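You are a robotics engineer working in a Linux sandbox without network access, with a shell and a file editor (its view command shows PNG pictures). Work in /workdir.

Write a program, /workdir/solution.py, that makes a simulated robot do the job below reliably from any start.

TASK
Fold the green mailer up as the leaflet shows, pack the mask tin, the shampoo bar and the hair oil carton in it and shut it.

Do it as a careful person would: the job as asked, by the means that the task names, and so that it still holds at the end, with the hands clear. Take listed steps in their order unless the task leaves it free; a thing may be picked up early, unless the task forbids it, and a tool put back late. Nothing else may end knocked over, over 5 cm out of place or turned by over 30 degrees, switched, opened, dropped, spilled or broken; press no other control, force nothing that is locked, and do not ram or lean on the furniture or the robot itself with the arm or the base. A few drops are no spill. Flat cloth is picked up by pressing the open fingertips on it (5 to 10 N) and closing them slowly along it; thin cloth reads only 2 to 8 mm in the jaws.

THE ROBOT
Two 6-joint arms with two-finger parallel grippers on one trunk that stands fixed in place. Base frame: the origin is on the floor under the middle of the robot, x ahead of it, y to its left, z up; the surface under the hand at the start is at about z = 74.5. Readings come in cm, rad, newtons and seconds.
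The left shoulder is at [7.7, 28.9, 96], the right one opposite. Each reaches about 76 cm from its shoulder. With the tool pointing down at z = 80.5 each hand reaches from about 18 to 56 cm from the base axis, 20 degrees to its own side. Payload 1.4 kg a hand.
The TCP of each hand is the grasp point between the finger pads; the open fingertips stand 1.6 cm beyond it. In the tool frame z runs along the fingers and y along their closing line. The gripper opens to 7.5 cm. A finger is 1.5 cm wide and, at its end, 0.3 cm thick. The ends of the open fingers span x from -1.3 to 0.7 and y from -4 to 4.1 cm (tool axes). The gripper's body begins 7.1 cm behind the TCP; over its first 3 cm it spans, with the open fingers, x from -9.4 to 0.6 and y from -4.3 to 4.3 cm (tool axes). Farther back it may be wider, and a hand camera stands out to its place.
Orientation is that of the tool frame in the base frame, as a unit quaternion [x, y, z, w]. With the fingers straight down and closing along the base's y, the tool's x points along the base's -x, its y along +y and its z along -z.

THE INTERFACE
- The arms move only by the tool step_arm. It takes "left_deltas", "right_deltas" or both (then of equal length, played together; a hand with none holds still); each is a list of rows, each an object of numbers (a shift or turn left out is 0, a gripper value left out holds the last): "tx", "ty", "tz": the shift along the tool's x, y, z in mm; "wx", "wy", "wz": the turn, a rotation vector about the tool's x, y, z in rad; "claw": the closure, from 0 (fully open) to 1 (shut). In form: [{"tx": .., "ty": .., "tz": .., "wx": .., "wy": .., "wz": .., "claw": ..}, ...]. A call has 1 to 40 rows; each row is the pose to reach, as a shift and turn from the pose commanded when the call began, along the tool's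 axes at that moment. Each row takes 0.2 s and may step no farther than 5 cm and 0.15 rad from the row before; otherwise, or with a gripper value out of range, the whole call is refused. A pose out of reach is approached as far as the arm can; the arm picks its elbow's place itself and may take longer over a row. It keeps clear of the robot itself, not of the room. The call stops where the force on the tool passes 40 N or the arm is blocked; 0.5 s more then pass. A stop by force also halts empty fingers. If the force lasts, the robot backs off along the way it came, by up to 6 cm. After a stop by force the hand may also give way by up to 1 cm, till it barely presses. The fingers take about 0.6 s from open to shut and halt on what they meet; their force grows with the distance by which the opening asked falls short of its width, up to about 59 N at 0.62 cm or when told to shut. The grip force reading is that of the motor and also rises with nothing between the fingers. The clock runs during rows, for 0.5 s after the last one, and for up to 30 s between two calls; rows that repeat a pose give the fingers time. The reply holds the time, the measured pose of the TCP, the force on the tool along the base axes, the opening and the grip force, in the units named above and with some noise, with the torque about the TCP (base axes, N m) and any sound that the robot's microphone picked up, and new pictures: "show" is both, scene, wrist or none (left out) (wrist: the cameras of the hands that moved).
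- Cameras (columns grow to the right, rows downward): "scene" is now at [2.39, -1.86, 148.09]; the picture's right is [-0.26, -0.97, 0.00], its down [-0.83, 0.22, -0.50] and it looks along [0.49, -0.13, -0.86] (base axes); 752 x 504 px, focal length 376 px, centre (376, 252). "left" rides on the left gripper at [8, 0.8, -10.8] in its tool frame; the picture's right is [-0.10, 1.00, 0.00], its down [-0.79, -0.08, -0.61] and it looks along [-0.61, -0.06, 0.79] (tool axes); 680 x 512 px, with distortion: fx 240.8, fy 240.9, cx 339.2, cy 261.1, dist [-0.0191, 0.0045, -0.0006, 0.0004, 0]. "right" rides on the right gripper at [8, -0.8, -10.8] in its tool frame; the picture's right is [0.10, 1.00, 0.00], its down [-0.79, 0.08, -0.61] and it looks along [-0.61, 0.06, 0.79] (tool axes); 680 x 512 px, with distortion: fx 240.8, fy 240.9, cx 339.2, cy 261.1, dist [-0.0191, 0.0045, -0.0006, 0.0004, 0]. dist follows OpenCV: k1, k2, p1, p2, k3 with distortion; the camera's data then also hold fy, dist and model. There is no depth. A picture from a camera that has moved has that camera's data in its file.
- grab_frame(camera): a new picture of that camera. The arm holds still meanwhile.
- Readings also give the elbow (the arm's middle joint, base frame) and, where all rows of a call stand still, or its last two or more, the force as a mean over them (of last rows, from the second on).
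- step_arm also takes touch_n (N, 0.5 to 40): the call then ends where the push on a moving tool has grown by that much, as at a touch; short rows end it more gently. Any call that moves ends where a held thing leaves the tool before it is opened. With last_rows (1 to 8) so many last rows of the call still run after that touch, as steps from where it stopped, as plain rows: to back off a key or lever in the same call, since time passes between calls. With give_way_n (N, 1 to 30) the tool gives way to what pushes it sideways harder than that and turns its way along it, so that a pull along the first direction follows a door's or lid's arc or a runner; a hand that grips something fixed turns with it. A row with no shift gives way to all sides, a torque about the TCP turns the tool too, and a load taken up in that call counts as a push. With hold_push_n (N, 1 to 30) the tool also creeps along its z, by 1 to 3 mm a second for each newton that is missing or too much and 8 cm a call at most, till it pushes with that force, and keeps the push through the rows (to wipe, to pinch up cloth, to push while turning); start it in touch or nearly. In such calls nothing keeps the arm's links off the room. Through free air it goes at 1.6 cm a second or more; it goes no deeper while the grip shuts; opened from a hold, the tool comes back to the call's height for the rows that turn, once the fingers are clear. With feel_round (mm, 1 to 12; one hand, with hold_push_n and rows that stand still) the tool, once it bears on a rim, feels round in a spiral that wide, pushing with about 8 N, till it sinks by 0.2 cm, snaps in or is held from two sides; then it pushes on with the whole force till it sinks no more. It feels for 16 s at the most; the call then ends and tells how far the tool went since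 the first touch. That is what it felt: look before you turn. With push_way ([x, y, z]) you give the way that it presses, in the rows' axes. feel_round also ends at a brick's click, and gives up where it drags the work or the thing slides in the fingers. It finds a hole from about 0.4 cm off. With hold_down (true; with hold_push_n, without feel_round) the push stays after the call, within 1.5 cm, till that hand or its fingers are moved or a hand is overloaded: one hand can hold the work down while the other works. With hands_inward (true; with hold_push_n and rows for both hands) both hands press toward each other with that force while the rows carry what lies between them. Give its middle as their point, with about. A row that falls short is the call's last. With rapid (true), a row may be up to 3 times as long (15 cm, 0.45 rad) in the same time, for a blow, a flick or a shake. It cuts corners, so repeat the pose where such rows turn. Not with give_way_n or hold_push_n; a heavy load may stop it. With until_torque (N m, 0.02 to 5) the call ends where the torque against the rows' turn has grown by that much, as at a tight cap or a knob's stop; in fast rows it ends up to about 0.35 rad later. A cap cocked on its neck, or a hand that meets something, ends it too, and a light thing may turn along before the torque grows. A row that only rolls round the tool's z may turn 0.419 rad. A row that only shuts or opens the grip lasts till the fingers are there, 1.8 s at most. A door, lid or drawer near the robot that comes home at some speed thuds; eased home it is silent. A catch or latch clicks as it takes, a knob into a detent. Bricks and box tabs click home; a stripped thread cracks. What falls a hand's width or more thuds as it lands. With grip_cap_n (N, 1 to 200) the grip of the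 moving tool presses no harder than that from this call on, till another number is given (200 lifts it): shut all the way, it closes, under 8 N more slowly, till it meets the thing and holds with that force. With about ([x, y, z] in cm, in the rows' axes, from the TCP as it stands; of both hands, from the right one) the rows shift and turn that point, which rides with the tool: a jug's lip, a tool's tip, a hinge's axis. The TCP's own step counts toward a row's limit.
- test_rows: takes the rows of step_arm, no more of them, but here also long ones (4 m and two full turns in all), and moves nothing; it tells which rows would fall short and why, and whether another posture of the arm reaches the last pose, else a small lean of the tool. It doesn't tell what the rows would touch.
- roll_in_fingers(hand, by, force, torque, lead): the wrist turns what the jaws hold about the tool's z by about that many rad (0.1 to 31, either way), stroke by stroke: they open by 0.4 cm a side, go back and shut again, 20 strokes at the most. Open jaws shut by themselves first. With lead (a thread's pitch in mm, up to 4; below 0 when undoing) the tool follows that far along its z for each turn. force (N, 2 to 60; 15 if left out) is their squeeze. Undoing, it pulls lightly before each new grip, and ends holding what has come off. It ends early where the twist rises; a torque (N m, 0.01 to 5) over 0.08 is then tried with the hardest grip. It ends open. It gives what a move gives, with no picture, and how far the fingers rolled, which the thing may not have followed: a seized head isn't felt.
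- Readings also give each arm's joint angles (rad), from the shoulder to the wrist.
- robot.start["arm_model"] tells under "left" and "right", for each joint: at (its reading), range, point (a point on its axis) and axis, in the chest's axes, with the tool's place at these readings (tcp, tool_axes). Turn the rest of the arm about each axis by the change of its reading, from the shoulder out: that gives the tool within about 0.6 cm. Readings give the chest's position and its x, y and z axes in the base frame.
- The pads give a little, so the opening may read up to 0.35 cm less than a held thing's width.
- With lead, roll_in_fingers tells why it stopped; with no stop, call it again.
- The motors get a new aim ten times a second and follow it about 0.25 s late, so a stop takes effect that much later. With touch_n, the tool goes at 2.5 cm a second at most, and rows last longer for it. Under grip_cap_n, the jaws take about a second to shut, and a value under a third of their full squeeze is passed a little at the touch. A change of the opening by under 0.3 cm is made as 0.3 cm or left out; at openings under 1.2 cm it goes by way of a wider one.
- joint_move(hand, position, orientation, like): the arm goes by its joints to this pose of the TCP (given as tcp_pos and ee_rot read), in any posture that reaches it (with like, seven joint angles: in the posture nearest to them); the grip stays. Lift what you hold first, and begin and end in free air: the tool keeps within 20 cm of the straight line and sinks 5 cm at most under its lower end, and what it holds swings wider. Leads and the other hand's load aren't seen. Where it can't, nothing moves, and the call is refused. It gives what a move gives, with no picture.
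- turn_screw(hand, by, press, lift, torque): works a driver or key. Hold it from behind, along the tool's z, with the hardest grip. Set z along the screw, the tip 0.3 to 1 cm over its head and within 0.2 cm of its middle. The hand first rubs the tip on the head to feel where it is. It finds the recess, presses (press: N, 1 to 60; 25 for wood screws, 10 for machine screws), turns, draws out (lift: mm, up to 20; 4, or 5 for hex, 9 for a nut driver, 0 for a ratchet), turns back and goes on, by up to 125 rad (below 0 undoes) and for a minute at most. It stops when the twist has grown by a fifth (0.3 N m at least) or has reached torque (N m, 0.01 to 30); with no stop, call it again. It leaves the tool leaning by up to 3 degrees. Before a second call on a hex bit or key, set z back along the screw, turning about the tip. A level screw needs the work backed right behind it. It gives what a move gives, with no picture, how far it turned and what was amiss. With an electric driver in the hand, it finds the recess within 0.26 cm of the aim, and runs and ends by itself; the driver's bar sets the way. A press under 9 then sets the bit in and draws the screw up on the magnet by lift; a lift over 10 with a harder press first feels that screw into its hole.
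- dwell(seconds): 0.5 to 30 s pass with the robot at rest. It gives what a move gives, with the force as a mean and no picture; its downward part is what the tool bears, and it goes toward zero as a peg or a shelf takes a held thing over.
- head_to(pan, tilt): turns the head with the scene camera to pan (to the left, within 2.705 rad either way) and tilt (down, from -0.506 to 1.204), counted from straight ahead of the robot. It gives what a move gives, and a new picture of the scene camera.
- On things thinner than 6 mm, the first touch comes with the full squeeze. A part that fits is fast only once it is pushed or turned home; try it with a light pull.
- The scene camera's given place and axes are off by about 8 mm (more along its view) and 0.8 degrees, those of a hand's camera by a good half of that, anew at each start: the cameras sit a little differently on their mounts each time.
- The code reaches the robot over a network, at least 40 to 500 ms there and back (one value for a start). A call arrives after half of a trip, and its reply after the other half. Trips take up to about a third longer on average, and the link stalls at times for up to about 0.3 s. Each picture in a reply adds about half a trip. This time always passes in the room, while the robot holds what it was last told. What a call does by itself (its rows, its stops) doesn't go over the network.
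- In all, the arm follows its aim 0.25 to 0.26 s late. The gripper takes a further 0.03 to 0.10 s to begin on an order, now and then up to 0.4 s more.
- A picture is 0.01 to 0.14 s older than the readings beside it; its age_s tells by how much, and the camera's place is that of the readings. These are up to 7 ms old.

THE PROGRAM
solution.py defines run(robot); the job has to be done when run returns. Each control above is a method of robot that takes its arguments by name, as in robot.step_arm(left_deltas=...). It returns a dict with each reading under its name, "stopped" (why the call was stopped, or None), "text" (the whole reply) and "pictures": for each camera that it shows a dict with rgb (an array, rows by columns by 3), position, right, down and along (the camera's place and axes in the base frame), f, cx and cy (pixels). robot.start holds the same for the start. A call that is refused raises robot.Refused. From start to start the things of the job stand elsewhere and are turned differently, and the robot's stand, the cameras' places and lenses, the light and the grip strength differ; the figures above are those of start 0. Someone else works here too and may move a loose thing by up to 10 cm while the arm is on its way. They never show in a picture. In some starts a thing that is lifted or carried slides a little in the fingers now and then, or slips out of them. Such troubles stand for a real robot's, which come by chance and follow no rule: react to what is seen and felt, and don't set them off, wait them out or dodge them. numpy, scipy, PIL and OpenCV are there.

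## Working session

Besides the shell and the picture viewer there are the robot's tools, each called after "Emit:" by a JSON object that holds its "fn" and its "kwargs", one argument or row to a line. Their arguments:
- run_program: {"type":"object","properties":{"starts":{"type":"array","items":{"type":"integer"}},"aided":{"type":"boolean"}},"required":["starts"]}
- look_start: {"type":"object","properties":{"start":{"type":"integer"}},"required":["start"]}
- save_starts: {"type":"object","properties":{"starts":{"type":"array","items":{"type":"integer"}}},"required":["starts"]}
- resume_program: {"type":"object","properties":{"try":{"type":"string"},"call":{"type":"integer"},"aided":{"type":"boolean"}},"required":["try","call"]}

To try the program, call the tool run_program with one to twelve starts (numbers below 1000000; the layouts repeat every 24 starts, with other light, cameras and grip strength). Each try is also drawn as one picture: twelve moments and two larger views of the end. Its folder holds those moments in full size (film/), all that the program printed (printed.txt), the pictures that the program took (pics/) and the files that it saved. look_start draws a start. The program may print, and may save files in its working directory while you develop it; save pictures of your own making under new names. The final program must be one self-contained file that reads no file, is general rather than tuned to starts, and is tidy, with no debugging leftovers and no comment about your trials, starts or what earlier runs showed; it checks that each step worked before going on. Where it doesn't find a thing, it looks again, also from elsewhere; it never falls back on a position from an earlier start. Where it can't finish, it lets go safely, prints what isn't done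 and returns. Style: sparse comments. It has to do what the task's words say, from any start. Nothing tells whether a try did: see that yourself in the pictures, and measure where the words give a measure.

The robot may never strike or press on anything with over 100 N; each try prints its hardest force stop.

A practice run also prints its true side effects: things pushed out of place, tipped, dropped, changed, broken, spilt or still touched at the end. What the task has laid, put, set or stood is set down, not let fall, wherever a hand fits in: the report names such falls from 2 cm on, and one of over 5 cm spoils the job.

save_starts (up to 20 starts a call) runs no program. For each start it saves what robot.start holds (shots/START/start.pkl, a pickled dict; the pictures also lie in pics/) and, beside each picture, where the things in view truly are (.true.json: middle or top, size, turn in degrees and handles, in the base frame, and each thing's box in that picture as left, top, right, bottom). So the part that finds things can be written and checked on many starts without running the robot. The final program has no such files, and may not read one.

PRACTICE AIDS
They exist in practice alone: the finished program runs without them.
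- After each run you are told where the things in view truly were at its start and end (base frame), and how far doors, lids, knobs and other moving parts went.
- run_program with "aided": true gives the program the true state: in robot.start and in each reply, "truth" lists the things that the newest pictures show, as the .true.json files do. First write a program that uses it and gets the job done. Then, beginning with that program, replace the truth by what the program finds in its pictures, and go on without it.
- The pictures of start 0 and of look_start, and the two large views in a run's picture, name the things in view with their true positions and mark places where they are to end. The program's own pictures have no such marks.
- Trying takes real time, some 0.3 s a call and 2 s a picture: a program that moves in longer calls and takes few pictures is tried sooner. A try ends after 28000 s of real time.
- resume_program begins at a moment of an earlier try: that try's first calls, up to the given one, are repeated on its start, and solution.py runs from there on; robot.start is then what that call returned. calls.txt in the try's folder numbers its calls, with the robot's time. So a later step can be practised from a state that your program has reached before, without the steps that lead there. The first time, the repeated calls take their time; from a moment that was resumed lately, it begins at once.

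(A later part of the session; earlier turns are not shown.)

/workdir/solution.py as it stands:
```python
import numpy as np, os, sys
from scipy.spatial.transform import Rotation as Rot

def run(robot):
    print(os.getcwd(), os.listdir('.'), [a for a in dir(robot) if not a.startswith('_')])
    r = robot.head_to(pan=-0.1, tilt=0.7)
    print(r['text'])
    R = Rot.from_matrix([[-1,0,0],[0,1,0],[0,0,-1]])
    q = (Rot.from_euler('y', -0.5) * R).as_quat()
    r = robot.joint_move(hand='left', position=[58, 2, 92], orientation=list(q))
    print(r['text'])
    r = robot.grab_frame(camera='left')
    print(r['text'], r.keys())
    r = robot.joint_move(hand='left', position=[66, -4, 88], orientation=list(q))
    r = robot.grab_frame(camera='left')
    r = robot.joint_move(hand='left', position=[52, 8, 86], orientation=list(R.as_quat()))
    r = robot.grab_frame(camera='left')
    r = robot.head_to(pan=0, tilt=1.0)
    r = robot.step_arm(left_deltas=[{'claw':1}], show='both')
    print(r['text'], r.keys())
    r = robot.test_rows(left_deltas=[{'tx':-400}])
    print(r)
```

Emit:
{"fn": "run_program", "kwargs": {
  "starts": [1],
  "aided": true
}}

```text
start 1: the program crashed; ended at 2 s after 2 calls; force stops 0; side effects: none; picture: runs/003_start1/film.png
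truly, at the start (base frame, cm): green mailer middle [46.8, 2.9, 74.6], turned 42.0 degrees; mask tin middle [46.9, -21.1, 75.7], turned 101.0 degrees; green mailer inside top [46.5, 3.2, 74.8], turned 42.0 degrees; shampoo bar middle [33.3, 39.8, 75.5], turned -21.0 degrees; hair oil carton middle [54.7, 26.0, 75.6], turned -73.0 degrees; green mailer tuck flap middle [29.4, 21.9, 74.6], turned to -0.0 degrees (shut 90.0, open 0.0); green mailer lid middle [35.0, 15.8, 74.6], turned to -0.0 degrees (shut 90.0, open 0.0); green mailer right lid wing middle [43.1, 23.3, 74.6], turned to 0.0 degrees (shut 90.0, open 0.0); green mailer left lid wing middle [26.8, 8.4, 74.6], turned to 0.0 degrees (shut 90.0, open 0.0); green mailer back wall middle [40.8, 9.4, 74.6], turned to -0.0 degrees (shut 90.0, open 0.0); green mailer right back ear middle [49.8, 17.4, 74.6], turned to 0.0 degrees (shut 90.0, open 0.0); green mailer left back ear middle [32.1, 1.2, 74.6], turned to 0.0 degrees (shut 90.0, open 0.0); green mailer left inner wall middle [32.1, -10.5, 74.6], turned to 0.0 degrees (shut 90.0, open 0.0); green mailer right outer wall middle [56.4, 11.7, 74.6], turned to -0.0 degrees (shut 90.0, open 0.0); green mailer left front ear middle [43.8, -11.6, 74.6], turned to -0.0 degrees (shut 90.0, open 0.0); green mailer right wall top middle [58.9, 14.0, 74.6], turned to 0.0 degrees (shut 90.0, open 0.0)
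truly, at the end (base frame, cm): green mailer middle [46.8, 2.9, 74.6], turned 42.0 degrees; mask tin middle [46.9, -21.1, 75.7], turned 101.0 degrees; green mailer inside top [46.5, 3.2, 74.8], turned 42.0 degrees; shampoo bar middle [33.3, 39.8, 75.5], turned -21.0 degrees; hair oil carton middle [54.7, 26.0, 75.6], turned -73.0 degrees; green mailer tuck flap middle [29.4, 21.9, 74.6], turned to -0.0 degrees (shut 90.0, open 0.0); green mailer lid middle [35.0, 15.8, 74.6], turned to -0.0 degrees (shut 90.0, open 0.0); green mailer right lid wing middle [43.1, 23.3, 74.6], turned to 0.0 degrees (shut 90.0, open 0.0); green mailer left lid wing middle [26.8, 8.4, 74.6], turned to 0.0 degrees (shut 90.0, open 0.0); green mailer back wall middle [40.8, 9.4, 74.6], turned to -0.0 degrees (shut 90.0, open 0.0); green mailer right back ear middle [49.8, 17.4, 74.6], turned to 0.0 degrees (shut 90.0, open 0.0); green mailer left back ear middle [32.1, 1.2, 74.6], turned to 0.0 degrees (shut 90.0, open 0.0); green mailer left inner wall middle [32.1, -10.5, 74.6], turned to 0.0 degrees (shut 90.0, open 0.0); green mailer right outer wall middle [56.4, 11.7, 74.6], turned to -0.0 degrees (shut 90.0, open 0.0); green mailer left front ear middle [43.8, -11.6, 74.6], turned to -0.0 degrees (shut 90.0, open 0.0); green mailer right wall top middle [58.9, 14.0, 74.6], turned to 0.0 degrees (shut 90.0, open 0.0)
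truly, parts that move: green mailer tuck flap turns from 90 (shut) to 0 (open) degrees: -0 at the start, -0 to -0 on the way, -0 at the end; green mailer lid turns from 90 (shut) to 0 (open) degrees: -0 at the start, -0 to -0 on the way, -0 at the end; green mailer right lid wing turns from 90 (shut) to 0 (open) degrees: 0 at the start, 0 to 0 on the way, 0 at the end; green mailer left lid wing turns from 90 (shut) to 0 (open) degrees: 0 at the start, 0 to 0 on the way, 0 at the end; green mailer back wall turns from 90 (shut) to 0 (open) degrees: -0 at the start, -0 to -0 on the way, -0 at the end; green mailer right back ear turns from 90 (shut) to 0 (open) degrees: 0 at the start, 0 to 0 on the way, 0 at the end; green mailer left back ear turns from 90 (shut) to 0 (open) degrees: 0 at the start, 0 to 0 on the way, 0 at the end; green mailer left inner wall turns from 90 (shut) to 0 (open) degrees: 0 at the start, 0 to 0 on the way, 0 at the end
/workdir/runs/003_start1 ['.link', 'solution.py', 'printed.txt', 'pics'] ['Refused', 'start']
t: 1.3
left_tcp_pos: [32.52, 26.56, 102.29]
left_ee_rot: [-0.001, 1.0, 0.003, 0.001]
left_wrist_force: [-0.8, 0.1, -0.2]
left_ft_torque: [0.01, -0.01, 0.04]
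left_width: 7.49
left_grasp_force: 0.0
left_joint angles: [0.113, 0.161, 0.0, 1.48, 1.499, 1.578, 0.117]
left_elbow: [12.21, 29.31, 122.1]
right_tcp_pos: [28.73, -42.22, 95.56]
right_ee_rot: [0.001, 1.0, -0.009, -0.004]
right_wrist_force: [0.5, 0.8, -0.1]
right_ft_torque: [0.0, -0.01, -0.02]
right_width: 7.49
right_grasp_force: 0.1
right_joint angles: [-0.412, 0.101, 0.0, 1.819, 1.222, 1.592, -0.41]
right_elbow: [10.29, -31.9, 122.31]
chest position: [0.0, -0.0, 95.99]
chest axes: [[1.0, 0.0, 0.0], [0.0, 1.0, 0.0], [0.0, 0.0, 1.0]]
head pan, tilt: [-0.099, 0.702]
Traceback (most recent call last):
  File "solution.py", line 10, in run
    r = robot.joint_move(hand='left', position=[58, 2, 92], orientation=list(q))
Refused: it found no way there; nothing moved
```

```bash
cd /workdir; cat > tmp/kin0.py <<'E'
import pickle, numpy as np
from scipy.spatial.transform import Rotation as Rot
np.set_printoptions(precision=3,suppress=True,linewidth=200)
for s in (0,1,2,5):
  d=pickle.load(open(f'shots/{s}/start.pkl','rb'))
  for h in ('left','right'):
    m=d['arm_model'][h]
    P=np.array(m['point']);A=np.array(m['axis']);at=np.array(m['at']);tcp=np.array(m['tcp']);T=np.array(m['tool_axes']).T
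    q0=np.array([0,0,0,np.pi/2,0,np.pi/2,0])
    P=P.copy();A=A.copy()
    for i in range(7):
        if i==2: continue
        R=Rot.from_rotvec(A[i]*(q0[i]-at[i])).as_matrix(); p=P[i].copy()
        P[i+1:]=(P[i+1:]-p)@R.T+p; A[i+1:]=A[i+1:]@R.T; tcp=R@(tcp-p)+p; T=R@T
    print(s,h); print(np.c_[P,A]); print(tcp); print(T)
  if s==1: break
E
python3 tmp/kin0.py; ls runs/003_start1 runs/003_start1/*; cat runs/003_start1/calls.txt
```

```text
0 left
[[ 6.    30.    -4.09   0.     0.    -1.   ]
 [ 8.    29.996  0.    -0.     1.     0.   ]
 [ 8.    29.996  0.     0.     0.     0.   ]
 [ 7.994 29.997 26.396 -0.     1.    -0.   ]
 [32.498 30.002 32.405 -0.     1.    -0.   ]
 [39.902 30.002 36.355 -0.    -0.     1.   ]
 [43.432 29.995 32.403 -1.    -0.    -0.   ]]
[56.531 29.996 28.005]
[[ 0.  0.  1.]
 [-0.  1.  0.]
 [-1. -0.  0.]]
0 right
[[  6.    -30.     -4.09    0.      0.      1.   ]
 [  7.999 -29.994   0.     -0.      1.      0.   ]
 [  7.999 -29.994   0.      0.      0.      0.   ]
 [  7.999 -29.995  26.399  -0.      1.      0.   ]
 [ 32.499 -29.99   32.4    -0.      1.     -0.   ]
 [ 39.904 -29.996  36.348  -0.     -0.     -1.   ]
 [ 43.43  -29.999  32.398   1.      0.     -0.   ]]
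[ 56.526 -30.     27.997]
[[-0.  0.  1.]
 [ 0.  1.  0.]
 [-1.  0. -0.]]
1 left
[[ 6.    30.    -4.09   0.     0.    -1.   ]
 [ 8.003 30.     0.    -0.     1.     0.   ]
 [ 8.003 30.     0.     0.     0.     0.   ]
 [ 8.    30.002 26.399 -0.     1.    -0.   ]
 [32.502 30.002 32.406 -0.     1.    -0.   ]
 [39.908 30.005 36.351 -0.    -0.     1.   ]
 [43.432 29.999 32.398 -1.    -0.     0.   ]]
[56.533 30.007 27.999]
[[-0. -0.  1.]
 [-0.  1.  0.]
 [-1. -0. -0.]]
1 right
[[  6.    -30.     -4.09    0.      0.      1.   ]
 [  7.997 -30.      0.      0.      1.      0.   ]
 [  7.997 -30.      0.      0.      0.      0.   ]
 [  8.003 -29.997  26.403   0.      1.     -0.   ]
 [ 32.51  -29.998  32.396   0.      1.      0.   ]
 [ 39.903 -29.995  36.339  -0.      0.     -1.   ]
 [ 43.44  -30.005  32.387   1.     -0.     -0.   ]]
[ 56.534 -30.005  27.989]
[[-0. -0.  1.]
 [-0.  1. -0.]
 [-1. -0. -0.]]
runs/003_start1/calls.txt
runs/003_start1/film.png
runs/003_start1/printed.txt
runs/003_start1/solution.py

runs/003_start1:
calls.txt
film
film.png
pics
printed.txt
solution.py

runs/003_start1/film:
00_0s.png
01_0s.png
02_0s.png
03_1s.png
04_1s.png
05_1s.png
06_1s.png
07_1s.png
08_1s.png
09_2s.png
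10_2s.png
11_2s.png

runs/003_start1/pics:
000_left.json
000_left.png
000_right.json
000_right.png
000_scene.json
000_scene.png
001_scene.json
001_scene.png
1 1.3 s head_to
```

```bash
cd /workdir; mkdir -p dev; cat > dev/base.py <<'E'
import numpy as np
import cv2
from scipy.spatial.transform import Rotation as Rot

HANDS = ('left', 'right')
SIDE = {'left': 1, 'right': -1}
DOWN = np.diag([-1.0, 1.0, -1.0])
EX, EY, EZ = np.eye(3)


def rot(axis, deg):
    return Rot.from_rotvec(np.asarray(axis, float) / np.linalg.norm(axis) * np.radians(deg)).as_matrix()


def pose(p, R=None):
    T = np.eye(4)
    T[:3, 3] = p
    if R is not None:
        T[:3, :3] = R
    return T


def inv(T):
    return pose(-T[:3, :3].T @ T[:3, 3], T[:3, :3].T)


def apply(T, pts):
    return np.asarray(pts, float) @ T[:3, :3].T + T[:3, 3]


def unit(v):
    return np.asarray(v, float) / np.linalg.norm(v)


def gap(A, B):
    return np.linalg.norm(A[:3, 3] - B[:3, 3]), Rot.from_matrix(A[:3, :3].T @ B[:3, :3]).magnitude()


def blend(A, B, s):
    w = Rot.from_matrix(A[:3, :3].T @ B[:3, :3]).as_rotvec()
    return pose(A[:3, 3] + s * (B[:3, 3] - A[:3, 3]), A[:3, :3] @ Rot.from_rotvec(s * w).as_matrix())


LIMITS = np.array([[-2.58, 3.01], [-1.53, 2.05], [0.035, 3.05], [-1.535, 1.535], [0.035, 3.1], [-2.059, 2.059]])
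UPPER, FORE, FORE_BEND = 26.4, np.hypot(24.5, 6.0), np.arctan2(6.0, 24.5)


def joints(hand, T):
    """The six joint angles for a tool pose and the margin to the nearest limit (rad; below 0: out of reach)."""
    s = SIDE[hand]
    w = apply(T, [-4.4, 0, -16.63]) - [6, 30 * s, 96]
    a = np.arctan2(w[1], w[0])
    R = rot(EZ, -np.degrees(a)) @ T[:3, :3]
    z = R[:, 2]
    yaw, pitch = np.arcsin(np.clip(z[1], -1, 1)), np.arctan2(-z[2], z[0])
    r, h = np.hypot(w[0], w[1]) - 2 - 7.4 * np.cos(pitch), w[2] + 7.4 * np.sin(pitch)
    d = np.hypot(r, h)
    c = (d * d - UPPER ** 2 - FORE ** 2) / (2 * UPPER * FORE)
    bend = np.arccos(np.clip(c, -1, 1))
    q2 = np.arctan2(r, h) - np.arctan2(FORE * np.sin(bend), UPPER + FORE * np.cos(bend))
    q4 = bend + FORE_BEND
    q5 = pitch - q2 - q4 + np.pi / 2
    y = (rot(EY, np.degrees(pitch)) @ rot(EZ, np.degrees(yaw))).T @ R[:, 1]
    q = np.array([-s * a, q2, q4, q5, np.pi / 2 + s * yaw, -s * np.arctan2(y[2], y[1])])
    room = min((q - LIMITS[:, 0]).min(), (LIMITS[:, 1] - q).min(), (UPPER + FORE - 0.5 - d) / 10)
    return q, room


def read_pose(reply, hand):
    return pose(reply[hand + '_tcp_pos'], Rot.from_quat(reply[hand + '_ee_rot']).as_matrix())
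E
cat > tmp/t.py <<'E'
import sys; sys.path.insert(0,'dev')
from base import *
import pickle
np.set_printoptions(precision=3,suppress=True,linewidth=200)
for s in (0,1,2):
  d=pickle.load(open(f'shots/{s}/start.pkl','rb'))
  for h in HANDS: print(joints(h,read_pose(d,h)),d[h+'_joint angles'])
for t in (0,15,30,45,60):
  print(t, joints('left',pose([58,2,92],rot(EY,-t)@DOWN)))
E
python3 tmp/t.py
```

```text
(array([0.598, 0.382, 1.46 , 1.323, 1.581, 0.601]), np.float64(0.21188867068971784)) [0.599, 0.384, 0.0, 1.459, 1.325, 1.581, 0.6]
(array([0.448, 0.113, 1.667, 1.353, 1.566, 0.45 ]), np.float64(0.18179057473205407)) [0.447, 0.113, 0.0, 1.667, 1.353, 1.566, 0.449]
(array([0.114, 0.16 , 1.481, 1.499, 1.577, 0.116]), np.float64(0.03573316540934912)) [0.115, 0.161, 0.0, 1.48, 1.499, 1.578, 0.117]
(array([-0.412,  0.102,  1.816,  1.223,  1.59 , -0.41 ]), np.float64(0.3118863732573427)) [-0.412, 0.101, 0.0, 1.819, 1.222, 1.59, -0.41]
(array([-0.69 ,  0.415,  1.413,  1.303,  1.59 , -0.688]), np.float64(0.2319228734536818)) [-0.689, 0.414, 0.0, 1.415, 1.302, 1.59, -0.688]
(array([0.549, 0.286, 1.588, 1.257, 1.565, 0.551]), np.float64(0.2781978824365612)) [0.548, 0.286, 0.0, 1.588, 1.257, 1.566, 0.55]
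0 (array([0.461, 1.253, 0.24 , 1.648, 1.571, 0.461]), np.float64(-1.3049901505161614))
15 (array([0.494, 1.217, 0.24 , 1.452, 1.694, 0.48 ]), np.float64(-0.7832419846962793))
30 (array([0.533, 1.203, 0.24 , 1.237, 1.828, 0.472]), np.float64(-0.22956244211981555))
45 (array([0.573, 0.839, 1.015, 0.588, 1.965, 0.428]), np.float64(0.3323948773699847))
60 (array([0.613, 0.685, 1.45 , 0.05 , 2.092, 0.338]), np.float64(0.8659858575755578))
```

```bash
cd /workdir; cat > dev/arms0.py <<'E'

class Arms:
    def __init__(self, robot):
        self.robot = robot
        self.last = robot.start
        self.cmd = {h: read_pose(robot.start, h) for h in HANDS}
        self.claw = {h: 0.0 for h in HANDS}

    def at(self, hand):
        return read_pose(self.last, hand)

    def play(self, paths, claws=None, **kw):
        n = max(len(p) for p in paths.values())
        for i in range(0, n, 40):
            args, ends = {}, {}
            for h, path in paths.items():
                rows = []
                for k in range(i, min(n, i + 40)):
                    T = path[min(k, len(path) - 1)]
                    D = inv(self.cmd[h]) @ T
                    w = Rot.from_matrix(D[:3, :3]).as_rotvec()
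                    row = dict(zip(('tx', 'ty', 'tz', 'wx', 'wy', 'wz'), map(float, np.r_[D[:3, 3] * 10, w])))
                    if claws and h in claws:
                        row['claw'] = float(claws[h])
                    rows.append(row)
                args[h + '_deltas'], ends[h] = rows, T
            self.last = self.robot.step_arm(**args, **kw)
            if self.last['stopped']:
                print('STOPPED', self.last['stopped'])
                for h in paths:
                    self.cmd[h] = self.at(h)
                return self.last
            self.cmd.update(ends)
        return self.last

    def line(self, hand, goals, step=2.0, turn=0.12):
        path, A = [], self.cmd[hand]
        for B in goals:
            d, a = gap(A, B)
            n = max(1, int(np.ceil(max(d / step, a / turn))))
            path += [blend(A, B, (k + 1) / n) for k in range(n)]
            A = B
        return path

    def go(self, hand, *goals, step=2.0, claw=None, **kw):
        path = self.line(hand, goals, step)
        worst = min(joints(hand, T)[1] for T in path)
        if worst < 0:
            print('out of reach', hand, worst)
        return self.play({hand: path}, None if claw is None else {hand: claw}, **kw)

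    def report(self, hand, tag=''):
        D = self.at(hand)
        print(tag, hand, 't', self.last['t'], 'cmd', self.cmd[hand][:3, 3].round(2), 'err', (D[:3, 3] - self.cmd[hand][:3, 3]).round(2),
              'rot', np.degrees(Rot.from_matrix(D[:3, :3] @ self.cmd[hand][:3, :3].T).as_rotvec()).round(1), 'F', self.last[hand + '_wrist_force'], 'w', self.last[hand + '_width'])
E
cat > dev/e1.py <<'E'

def run(robot):
    A = Arms(robot)
    A.last = robot.head_to(pan=0, tilt=1.0)
    A.go('left', pose([52, 2, 95], rot(EY, -45) @ DOWN)); A.report('left')
    r = robot.grab_frame(camera='left'); print(r.keys(), r.get('truth'))
    A.go('left', pose([63, -2, 92], rot(EY, -40) @ DOWN)); A.report('left')
    robot.grab_frame(camera='left')
    A.go('left', pose([66, -2, 84], rot(EY, -45) @ DOWN)); A.report('left')
    robot.grab_frame(camera='left')
    A.go('left', pose([46, 8, 92], DOWN), pose([46, 8, 84], DOWN)); A.report('left')
    robot.grab_frame(camera='left')
    A.go('left', pose([41, 8, 92], rot(EY, 20) @ DOWN)); A.report('left')
    robot.grab_frame(camera='left')
    A.go('left', pose([41, 0, 80], rot(EY, 10) @ DOWN), claw=1); A.report('left')
    robot.grab_frame(camera='left')
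    robot.grab_frame(camera='scene')
    A.go('left', pose([36, 10, 95], DOWN), claw=1); A.report('left')
    A.go('right', pose([36, -2, 88], rot(EZ, 90) @ rot(EY, -45) @ DOWN), claw=0); A.report('right')
    robot.grab_frame(camera='right')
    robot.grab_frame(camera='scene')
    print(robot.test_rows(left_deltas=[{'tx':-400}]))
E
cat dev/base.py dev/arms0.py dev/e1.py > solution.py
```

```text
(no output)
```

Emit:
{"fn": "run_program", "kwargs": {
  "starts": [1],
  "aided": true
}}

```text
start 1: the program ran to its end; ended at 25 s after 19 calls; force stops 0; side effects: none; picture: runs/004_start1/film.png
truly, at the start (base frame, cm): green mailer middle [46.8, 2.9, 74.6], turned 42.0 degrees; mask tin middle [46.9, -21.1, 75.7], turned 101.0 degrees; green mailer inside top [46.5, 3.2, 74.8], turned 42.0 degrees; shampoo bar middle [33.3, 39.8, 75.5], turned -21.0 degrees; hair oil carton middle [54.7, 26.0, 75.6], turned -73.0 degrees; green mailer tuck flap middle [29.4, 21.9, 74.6], turned to -0.0 degrees (shut 90.0, open 0.0); green mailer lid middle [35.0, 15.8, 74.6], turned to -0.0 degrees (shut 90.0, open 0.0); green mailer right lid wing middle [43.1, 23.3, 74.6], turned to 0.0 degrees (shut 90.0, open 0.0); green mailer left lid wing middle [26.8, 8.4, 74.6], turned to 0.0 degrees (shut 90.0, open 0.0); green mailer back wall middle [40.8, 9.4, 74.6], turned to -0.0 degrees (shut 90.0, open 0.0); green mailer right back ear middle [49.8, 17.4, 74.6], turned to 0.0 degrees (shut 90.0, open 0.0); green mailer left back ear middle [32.1, 1.2, 74.6], turned to 0.0 degrees (shut 90.0, open 0.0); green mailer left inner wall middle [32.1, -10.5, 74.6], turned to 0.0 degrees (shut 90.0, open 0.0); green mailer right outer wall middle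 [56.4, 11.7, 74.6], turned to -0.0 degrees (shut 90.0, open 0.0); green mailer left front ear middle [43.8, -11.6, 74.6], turned to -0.0 degrees (shut 90.0, open 0.0); green mailer right wall top middle [58.9, 14.0, 74.6], turned to 0.0 degrees (shut 90.0, open 0.0)
truly, at the end (base frame, cm): green mailer middle [46.8, 2.9, 74.6], turned 42.0 degrees; mask tin middle [46.9, -21.1, 75.7], turned 101.0 degrees; green mailer inside top [46.5, 3.2, 74.8], turned 42.0 degrees; shampoo bar middle [33.3, 39.8, 75.5], turned -21.0 degrees; hair oil carton middle [54.7, 26.0, 75.6], turned -73.0 degrees; green mailer left outer wall middle [37.2, -5.9, 74.6], turned to -0.0 degrees (shut 90.0, open 0.0); green mailer left back ear middle [32.1, 1.2, 74.6], turned to 0.0 degrees (shut 90.0, open 0.0); green mailer left wall top middle [34.6, -8.2, 74.6], turned to 0.0 degrees (shut 90.0, open 0.0); green mailer left inner wall middle [32.1, -10.5, 74.6], turned to 0.0 degrees (shut 90.0, open 0.0); green mailer left front ear middle [43.8, -11.6, 74.6], turned to -0.0 degrees (shut 90.0, open 0.0); green mailer back wall middle [40.8, 9.4, 74.6], turned to -0.0 degrees (shut 90.0, open 0.0); green mailer lid middle [35.0, 15.8, 74.6], turned to -0.0 degrees (shut 90.0, open 0.0); green mailer left lid wing middle [26.8, 8.4, 74.6], turned to 0.0 degrees (shut 90.0, open 0.0); green mailer front wall middle [52.7, -3.6, 74.6], turned to 0.0 degrees (shut 90.0, open 0.0); green mailer tuck flap middle [29.4, 21.9, 74.6], turned to -0.0 degrees (shut 90.0, open 0.0); green mailer right lid wing middle [43.1, 23.3, 74.6], turned to 0.0 degrees (shut 90.0, open 0.0)
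truly, parts that move: green mailer tuck flap turns from 90 (shut) to 0 (open) degrees: -0 at the start, -0 to -0 on the way, -0 at the end; green mailer lid turns from 90 (shut) to 0 (open) degrees: -0 at the start, -0 to -0 on the way, -0 at the end; green mailer right lid wing turns from 90 (shut) to 0 (open) degrees: 0 at the start, 0 to 0 on the way, 0 at the end; green mailer left lid wing turns from 90 (shut) to 0 (open) degrees: 0 at the start, 0 to 0 on the way, 0 at the end; green mailer back wall turns from 90 (shut) to 0 (open) degrees: -0 at the start, -0 to -0 on the way, -0 at the end; green mailer right back ear turns from 90 (shut) to 0 (open) degrees: 0 at the start, 0 to 0 on the way, 0 at the end; green mailer left back ear turns from 90 (shut) to 0 (open) degrees: 0 at the start, 0 to 0 on the way, 0 at the end; green mailer left inner wall turns from 90 (shut) to 0 (open) degrees: 0 at the start, 0 to 0 on the way, 0 at the end
, 'yaw': 42.0}, {'name': 'shampoo bar', 'centre': [33.3, 39.8, 75.5], 'size': [4.0, 5.6, 2.0], 'yaw': -21.0, 'tilt': 0, 'foot_top_z': [74.5, 76.5]}, {'name': 'hair oil carton', 'centre': [54.7, 26.0, 75.6], 'size': [2.4, 7.2, 2.2], 'yaw': -73.0, 'tilt': 0, 'foot_top_z': [74.5, 76.7]}, {'name': 'green mailer left outer wall', 'centre': [37.2, -5.9, 74.6], 'moves': 'turns', 'axis': [-0.67, 0.74, 0.0], 'pivot': [39.5, -3.7, 74.6], 'now': -0.0, 'shut_open': [90.0, 0.0]}, {'name': 'green mailer left back ear', 'centre': [32.1, 1.2, 74.6], 'handles': [[30.9, -0.4, 74.6]], 'moves': 'turns', 'axis': [-0.67, 0.74, 0.0], 'pivot': [33.8, 3.1, 74.6], 'now': 0.0, 'shut_open': [90.0, 0.0]}, {'name': 'green mailer left wall top', 'centre': [34.6, -8.2, 74.6], 'moves': 'turns', 'axis': [-0.67, 0.74, 0.0], 'pivot': [34.9, -8.0, 74.6], 'now':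 0.0, 'shut_open': [90.0, 0.0]}, {'name': 'green mailer left inner wall', 'centre': [32.1, -10.5, 74.6], 'handles': [[30.3, -12.1, 74.6]], 'moves': 'turns', 'axis': [-0.67, 0.74, 0.0], 'pivot': [34.4, -8.4, 74.6], 'now': 0.0, 'shut_open': [90.0, 0.0]}, {'name': 'green mailer left front ear', 'centre': [43.8, -11.6, 74.6], 'handles': [[42.1, -12.6, 74.6]], 'moves': 'turns', 'axis': [-0.67, 0.74, 0.0], 'pivot': [45.7, -10.0, 74.6], 'now': -0.0, 'shut_open': [90.0, 0.0]}, {'name': 'green mailer back wall', 'centre': [40.8, 9.4, 74.6], 'moves': 'turns', 'axis': [0.74, 0.67, 0.0], 'pivot': [43.0, 7.1, 74.6], 'now': -0.0, 'shut_open': [90.0, 0.0]}, {'name': 'green mailer lid', 'centre': [35.0, 15.8, 74.6], 'moves': 'turns', 'axis': [0.74, 0.67, 0.0], 'pivot': [38.7, 11.7, 74.6], 'now': -0.0, 'shut_open': [90.0, 0.0]}, {'name': 'green mailer left lid wing', 'centre': [26.8, 8.4, 74.6], 'handles': [[24.4, 7.7, 74.6]], 'moves': 'turns', 'axis': [-0.67, 0.74, 0.0], 'pivot': [28.7, 9.8, 74.6], 'now': 0.0, 'shut_open': [90.0, 0.0]}, {'name': 'green mailer front wall', 'centre': [52.7, -3.6, 74.6], 'moves': 'turns', 'axis': [-0.74, -0.67, 0.0], 'pivot': [50.6, -1.3, 74.6], 'now': 0.0, 'shut_open': [90.0, 0.0]}, {'name': 'green mailer tuck flap', 'centre': [29.4, 21.9, 74.6], 'handles': [[28.1, 23.4, 74.6]], 'moves': 'turns', 'axis': [0.74, 0.67, 0.0], 'pivot': [31.3, 19.8, 74.6], 'now': -0.0, 'shut_open': [90.0, 0.0]}, {'name': 'green mailer right lid wing', 'centre': [43.1, 23.3, 74.6], 'handles': [[44.0, 25.6, 74.6]], 'moves': 'turns', 'axis': [0.67, -0.74, 0.0], 'pivot': [41.5, 21.5, 74.6], 'now': 0.0, 'shut_open': [90.0, 0.0]}], 'pictures': {}}
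```

```bash
cd /workdir; cut -c1-330 runs/004_start1/printed.txt; ls runs/004_start1/pics/*.png; cat > dev/mont.py <<'E'
import sys, cv2, numpy as np, glob
def mont(files, out, cols=2, scale=1.0):
    ims=[]
    for f in files:
        im=cv2.imread(f) if isinstance(f,str) else f
        im=cv2.resize(im,None,fx=scale,fy=scale,interpolation=cv2.INTER_AREA if scale<1 else cv2.INTER_CUBIC)
        if isinstance(f,str): cv2.putText(im,f.split('/')[-1][:-4],(4,16),0,0.5,(0,0,255),1)
        ims.append(im)
    H=max(i.shape[0] for i in ims);W=max(i.shape[1] for i in ims)
    rows=(len(ims)+cols-1)//cols
    M=np.zeros((H*rows,W*cols,3),np.uint8)
    for k,i in enumerate(ims): M[k//cols*H:k//cols*H+i.shape[0],k%cols*W:k%cols*W+i.shape[1]]=i
    cv2.imwrite(out,M)
if __name__=='__main__':
    mont(sys.argv[3:],'/workdir/tmp/m.png',int(sys.argv[1]),float(sys.argv[2]))
E
python3 dev/mont.py 2 1 runs/004_start1/pics/00[1-9]_left.png
```

```text
 left t 5.4 cmd [52.  2. 95.] err [-0.12  0.2   0.02] rot [0.2 0.2 0.2] F [-6.9, 5.5, -2.3] w 7.49
dict_keys(['stopped', 'text', 'taken', 'truth', 'pictures']) [{'name': 'green mailer', 'centre': [46.8, 2.9, 74.6], 'size': [19.6, 11.3, 0.3], 'yaw': 42.0, 'tilt': 0, 'foot_top_z': [74.5, 74.8]}, {'name': 'mask tin', 'centre': [46.9, -21.1, 75.7], 'size': [5.5, 5.5, 2.4], 'yaw': 101.0, 'tilt': 0, 'foot_top_z': [74.5, 76.9]}, {'n
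out of reach left -0.456440688071833
 left t 7.2 cmd [63. -2. 92.] err [-3.86  1.39  0.77] rot [ 0.3 -1.8  0.1] F [2.8, -1.4, 0.2] w 7.49
out of reach left -0.41835937717150884
 left t 8.9 cmd [66. -2. 84.] err [-3.81  1.15  1.33] rot [-0.1 -1.7 -0.3] F [-2.1, -0.3, 1.7] w 7.49
out of reach left -0.28747137296737935
 left t 12.9 cmd [46.  8. 84.] err [-3.78  1.39  0.68] rot [ 0.2 -2.3  0.1] F [1.3, -0.6, 1.7] w 7.49
out of reach left -0.4405642136159713
 left t 14.6 cmd [41.  8. 92.] err [-3.15  1.45 -1.22] rot [ 0.  -5.7  0. ] F [2.4, -0.3, 0.9] w 7.49
out of reach left -0.39535953436520566
 left t 17.0 cmd [41.  0. 80.] err [-1.96  1.42 -1.01] rot [-0.4 -5.   0.2] F [-4.4, 2.5, 0.8] w 0.0
 left t 19.9 cmd [36. 10. 95.] err [-3.34  1.17 -1.67] rot [-0.3 -5.4  0. ] F [3.6, -2.7, 0.5] w 0.0
 right t 24.7 cmd [36. -2. 88.] err [-0.07 -0.19  0.12] rot [-0.5  0.2 -0.5] F [-4.1, -2.6, -0.4] w 7.49
{'stopped': None, 'text': 'left hand would fall short: row 1 (row 1: joint 4 at its end (1 is at the shoulder); short by 24.9 cm and 0.0 rad; no clear posture reaches the last pose from here)', 'left hand would fall short': 'row 1 (row 1: joint 4 at its end (1 is at the shoulder); short by 24.9 cm and 0.0 rad; no clear posture r
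runs/004_start1/pics/000_left.png
runs/004_start1/pics/000_right.png
runs/004_start1/pics/000_scene.png
runs/004_start1/pics/001_scene.png
runs/004_start1/pics/003_left.png
runs/004_start1/pics/006_left.png
runs/004_start1/pics/008_left.png
runs/004_start1/pics/011_left.png
runs/004_start1/pics/013_left.png
runs/004_start1/pics/015_left.png
runs/004_start1/pics/016_scene.png
runs/004_start1/pics/020_right.png
runs/004_start1/pics/021_scene.png
```

View /workdir/tmp/m.png

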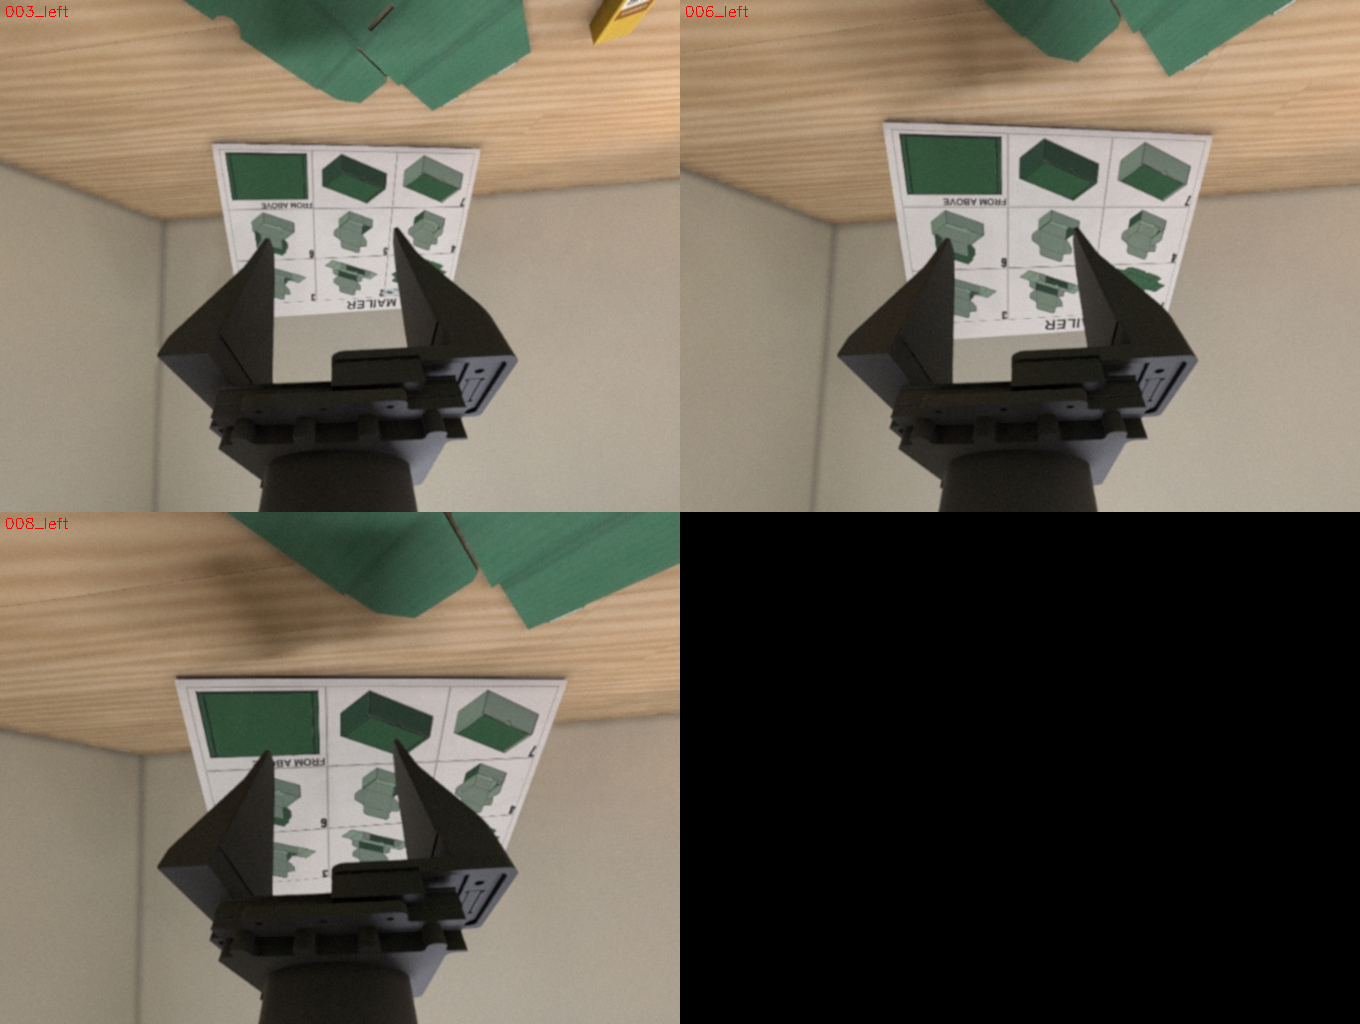

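```bash
cd /workdir; python3 dev/mont.py 2 1 runs/004_start1/pics/{013_left,015_left,020_right,021_scene}.png
cat > dev/e1.py <<'E'

def run(robot):
    A = Arms(robot)
    A.go('left', pose([52, 2, 100], rot(EY, -60) @ DOWN)); A.report('left')
    for p,t in (([66,-3,104],85),([70,-3,103],85),([70,-9,103],85),([70,3,103],85),([67,-3,96],75)):
        A.go('left', pose(p, rot(EY, -t) @ DOWN)); A.report('left')
        robot.grab_frame(camera='left')
    A.go('left', pose([45, 12, 100], rot(EY, -45) @ DOWN)); A.report('left')
    A.go('left', pose([42, 8, 92], rot(EY, -5) @ DOWN)); A.report('left')
    A.go('right', pose([36, -18, 92], rot(EZ, 70) @ rot(EY, -60) @ DOWN), claw=0); A.report('right')
    robot.grab_frame(camera='right')
    A.go('left', pose([42, 8, 92], rot(EZ,-60)@rot(EY, -5) @ DOWN)); A.report('left')
    robot.grab_frame(camera='right')
    A.go('left', pose([42, 8, 92], rot(EZ,-60)@rot(EY, -5) @ DOWN),claw=1); A.report('left')
    robot.grab_frame(camera='right')
    A.go('left', pose([42, 8, 92], rot(EZ,20)@rot(EY, -5) @ DOWN),claw=1); A.report('left')
    robot.grab_frame(camera='right')
E
cat dev/base.py dev/arms0.py dev/e1.py > solution.py
```

```text
(no output)
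```

View /workdir/tmp/m.png

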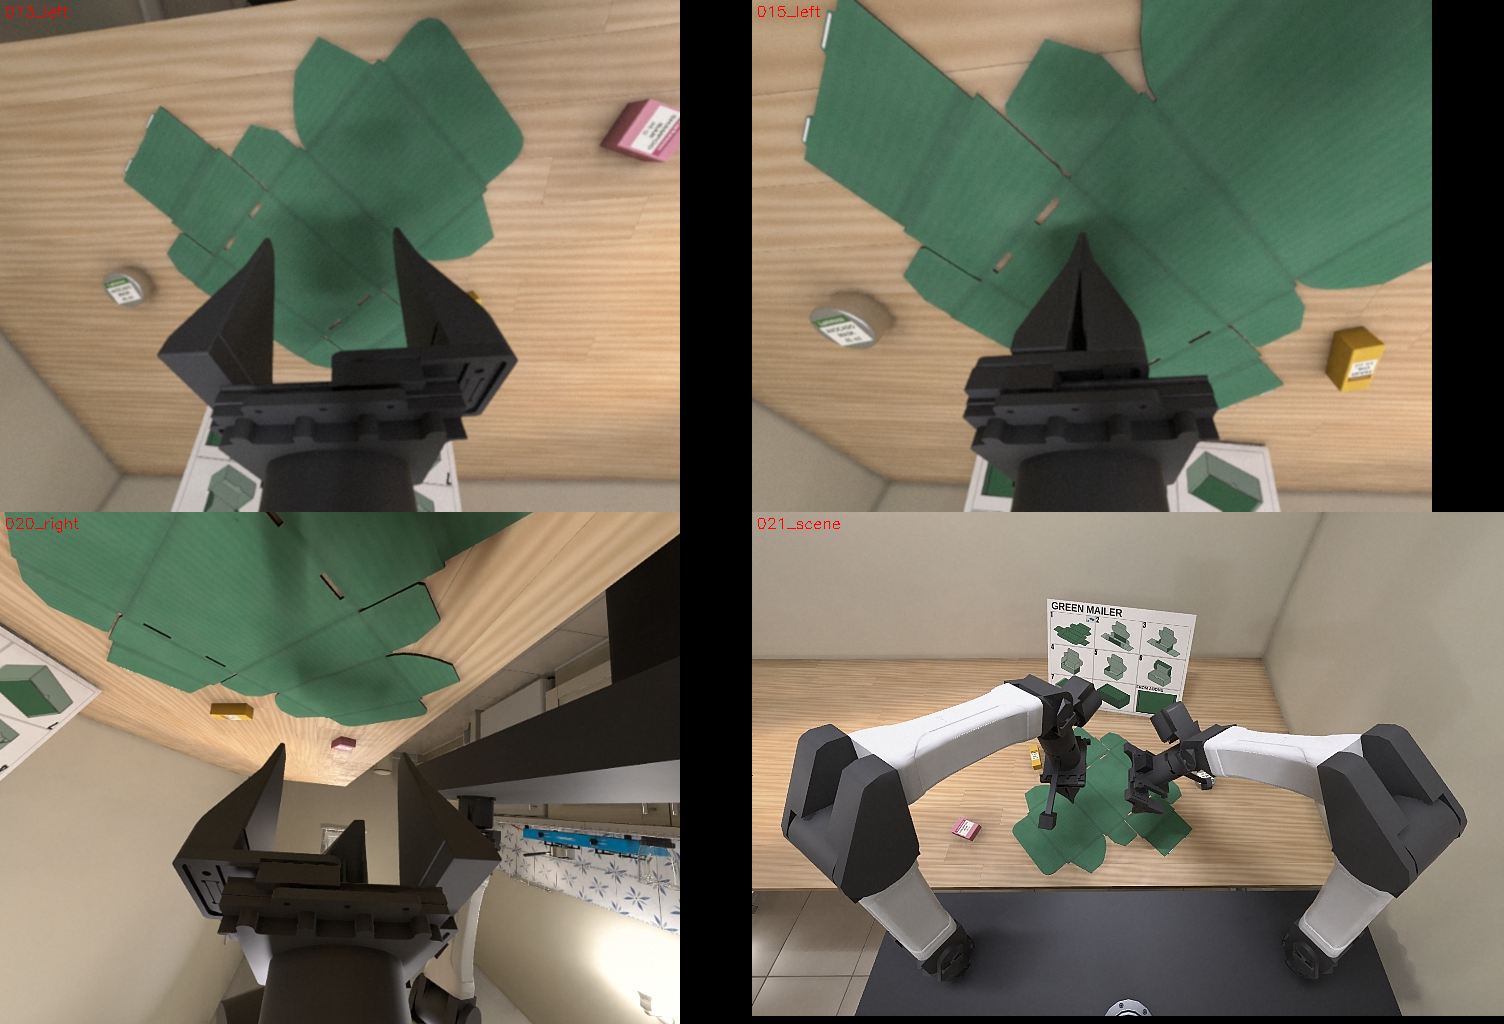

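Emit:
{"fn": "run_program", "kwargs": {
  "starts": [1]
}}

```text
start 1: the program ran to its end; ended at 29 s after 21 calls; force stops 0; side effects: none; picture: runs/005_start1/film.png
truly, at the start (base frame, cm): green mailer middle [46.8, 2.9, 74.6], turned 42.0 degrees; mask tin middle [46.9, -21.1, 75.7], turned 101.0 degrees; green mailer inside top [46.5, 3.2, 74.8], turned 42.0 degrees; shampoo bar middle [33.3, 39.8, 75.5], turned -21.0 degrees; hair oil carton middle [54.7, 26.0, 75.6], turned -73.0 degrees; green mailer tuck flap middle [29.4, 21.9, 74.6], turned to -0.0 degrees (shut 90.0, open 0.0); green mailer lid middle [35.0, 15.8, 74.6], turned to -0.0 degrees (shut 90.0, open 0.0); green mailer right lid wing middle [43.1, 23.3, 74.6], turned to 0.0 degrees (shut 90.0, open 0.0); green mailer left lid wing middle [26.8, 8.4, 74.6], turned to 0.0 degrees (shut 90.0, open 0.0); green mailer back wall middle [40.8, 9.4, 74.6], turned to -0.0 degrees (shut 90.0, open 0.0); green mailer right back ear middle [49.8, 17.4, 74.6], turned to 0.0 degrees (shut 90.0, open 0.0); green mailer left back ear middle [32.1, 1.2, 74.6], turned to 0.0 degrees (shut 90.0, open 0.0); green mailer left inner wall middle [32.1, -10.5, 74.6], turned to 0.0 degrees (shut 90.0, open 0.0); green mailer right outer wall middle [56.4, 11.7, 74.6], turned to -0.0 degrees (shut 90.0, open 0.0); green mailer left front ear middle [43.8, -11.6, 74.6], turned to -0.0 degrees (shut 90.0, open 0.0); green mailer right wall top middle [58.9, 14.0, 74.6], turned to 0.0 degrees (shut 90.0, open 0.0)
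truly, at the end (base frame, cm): green mailer middle [46.8, 2.9, 74.6], turned 42.0 degrees; mask tin middle [46.9, -21.1, 75.7], turned 101.0 degrees; green mailer inside top [46.5, 3.2, 74.8], turned 42.0 degrees; shampoo bar middle [33.3, 39.8, 75.5], turned -21.0 degrees; hair oil carton middle [54.7, 26.0, 75.6], turned -73.0 degrees; green mailer back wall middle [40.8, 9.4, 74.6], turned to -0.0 degrees (shut 90.0, open 0.0); green mailer lid middle [35.0, 15.8, 74.6], turned to -0.0 degrees (shut 90.0, open 0.0); green mailer left inner wall middle [32.1, -10.5, 74.6], turned to 0.0 degrees (shut 90.0, open 0.0); green mailer right back ear middle [49.8, 17.4, 74.6], turned to 0.0 degrees (shut 90.0, open 0.0); green mailer left wall top middle [34.6, -8.2, 74.6], turned to 0.0 degrees (shut 90.0, open 0.0); green mailer left front ear middle [43.8, -11.6, 74.6], turned to -0.0 degrees (shut 90.0, open 0.0); green mailer right lid wing middle [43.1, 23.3, 74.6], turned to 0.0 degrees (shut 90.0, open 0.0); green mailer left outer wall middle [37.2, -5.9, 74.6], turned to -0.0 degrees (shut 90.0, open 0.0); green mailer left back ear middle [32.1, 1.2, 74.6], turned to 0.0 degrees (shut 90.0, open 0.0); green mailer right outer wall middle [56.4, 11.7, 74.6], turned to -0.0 degrees (shut 90.0, open 0.0); green mailer left lid wing middle [26.8, 8.4, 74.6], turned to 0.0 degrees (shut 90.0, open 0.0)
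truly, parts that move: green mailer tuck flap turns from 90 (shut) to 0 (open) degrees: -0 at the start, -0 to -0 on the way, -0 at the end; green mailer lid turns from 90 (shut) to 0 (open) degrees: -0 at the start, -0 to -0 on the way, -0 at the end; green mailer right lid wing turns from 90 (shut) to 0 (open) degrees: 0 at the start, 0 to 0 on the way, 0 at the end; green mailer left lid wing turns from 90 (shut) to 0 (open) degrees: 0 at the start, 0 to 0 on the way, 0 at the end; green mailer back wall turns from 90 (shut) to 0 (open) degrees: -0 at the start, -0 to -0 on the way, -0 at the end; green mailer right back ear turns from 90 (shut) to 0 (open) degrees: 0 at the start, 0 to 0 on the way, 0 at the end; green mailer left back ear turns from 90 (shut) to 0 (open) degrees: 0 at the start, 0 to 0 on the way, 0 at the end; green mailer left inner wall turns from 90 (shut) to 0 (open) degrees: 0 at the start, 0 to 0 on the way, 0 at the end
 left t 3.9 cmd [ 52.   2. 100.] err [-0.33  0.   -0.03] rot [0.  0.2 0. ] F [-5.3, 6.4, -1.2] w 7.49
 left t 6.1 cmd [ 66.  -3. 104.] err [-0.2  -0.07 -0.08] rot [ 0.1  0.1 -0.3] F [-9.6, 6.3, -1.4] w 7.49
 left t 7.5 cmd [ 70.  -3. 103.] err [-0.26  0.08  0.27] rot [-0.2 -0.2  0. ] F [-9.0, 6.1, -1.2] w 7.49
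out of reach left -0.2980724756926712
 left t 8.6 cmd [ 70.  -9. 103.] err [-0.11  4.07  0.36] rot [-0.2 -0.4 -0.2] F [2.3, -1.0, 0.3] w 7.49
out of reach left -0.17717077243219706
 left t 10.6 cmd [ 70.   3. 103.] err [-0.06  3.77 -0.43] rot [-0.1  0.2  0.2] F [5.7, -3.3, 0.7] w 7.49
 left t 12.4 cmd [67. -3. 96.] err [-0.15  3.76  0.05] rot [ 0.1 -0.3 -0.3] F [-4.2, 3.2, 1.5] w 7.49
 left t 16.0 cmd [ 45.  12. 100.] err [-0.21  3.63  0.03] rot [ 0.4 -0.1 -0.3] F [2.5, -3.0, -0.6] w 7.49
 left t 17.8 cmd [42.  8. 92.] err [-0.12  3.8  -0.31] rot [ 0.2 -0.6 -0.3] F [-4.4, 1.7, -0.6] w 7.49
 right t 21.2 cmd [ 36. -18.  92.] err [0.06 0.07 0.  ] rot [-0.  -0.3 -0.1] F [0.9, -2.0, 2.1] w 7.49
 left t 23.7 cmd [42.  8. 92.] err [ 0.05  3.94 -0.52] rot [0.1 0.  0.4] F [6.6, -4.0, 0.4] w 7.49
 left t 25.1 cmd [42.  8. 92.] err [-0.07  3.87 -0.52] rot [ 0.2  0.2 -0.1] F [1.3, 0.1, -0.5] w 0.0
 left t 28.4 cmd [42.  8. 92.] err [-0.2   3.49 -0.43] rot [ 0.1  0.3 -0.6] F [-5.4, 2.7, -1.6] w 0.0
```

```bash
cd /workdir; ls runs/005_start1/pics/*.png | xargs -n1 basename | tr '\n' ' '; python3 - <<'E'
import cv2,glob,sys
sys.path.insert(0,'dev'); from mont import mont
fs=sorted(glob.glob('runs/005_start1/pics/*_left.png'))[1:]
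mont([cv2.rotate(cv2.imread(f),cv2.ROTATE_180)[200:,100:600] for f in fs[:4]],'tmp/m.png',2,1.6)
fs=sorted(glob.glob('runs/005_start1/pics/*_right.png'))[1:]
mont([cv2.rotate(cv2.imread(f),cv2.ROTATE_180) for f in fs[:4]],'tmp/m2.png',2,1)
E
```

```text
000_left.png 000_right.png 000_scene.png 004_left.png 006_left.png 008_left.png 010_left.png 013_left.png 018_right.png 021_right.png 023_right.png 025_right.png 
```

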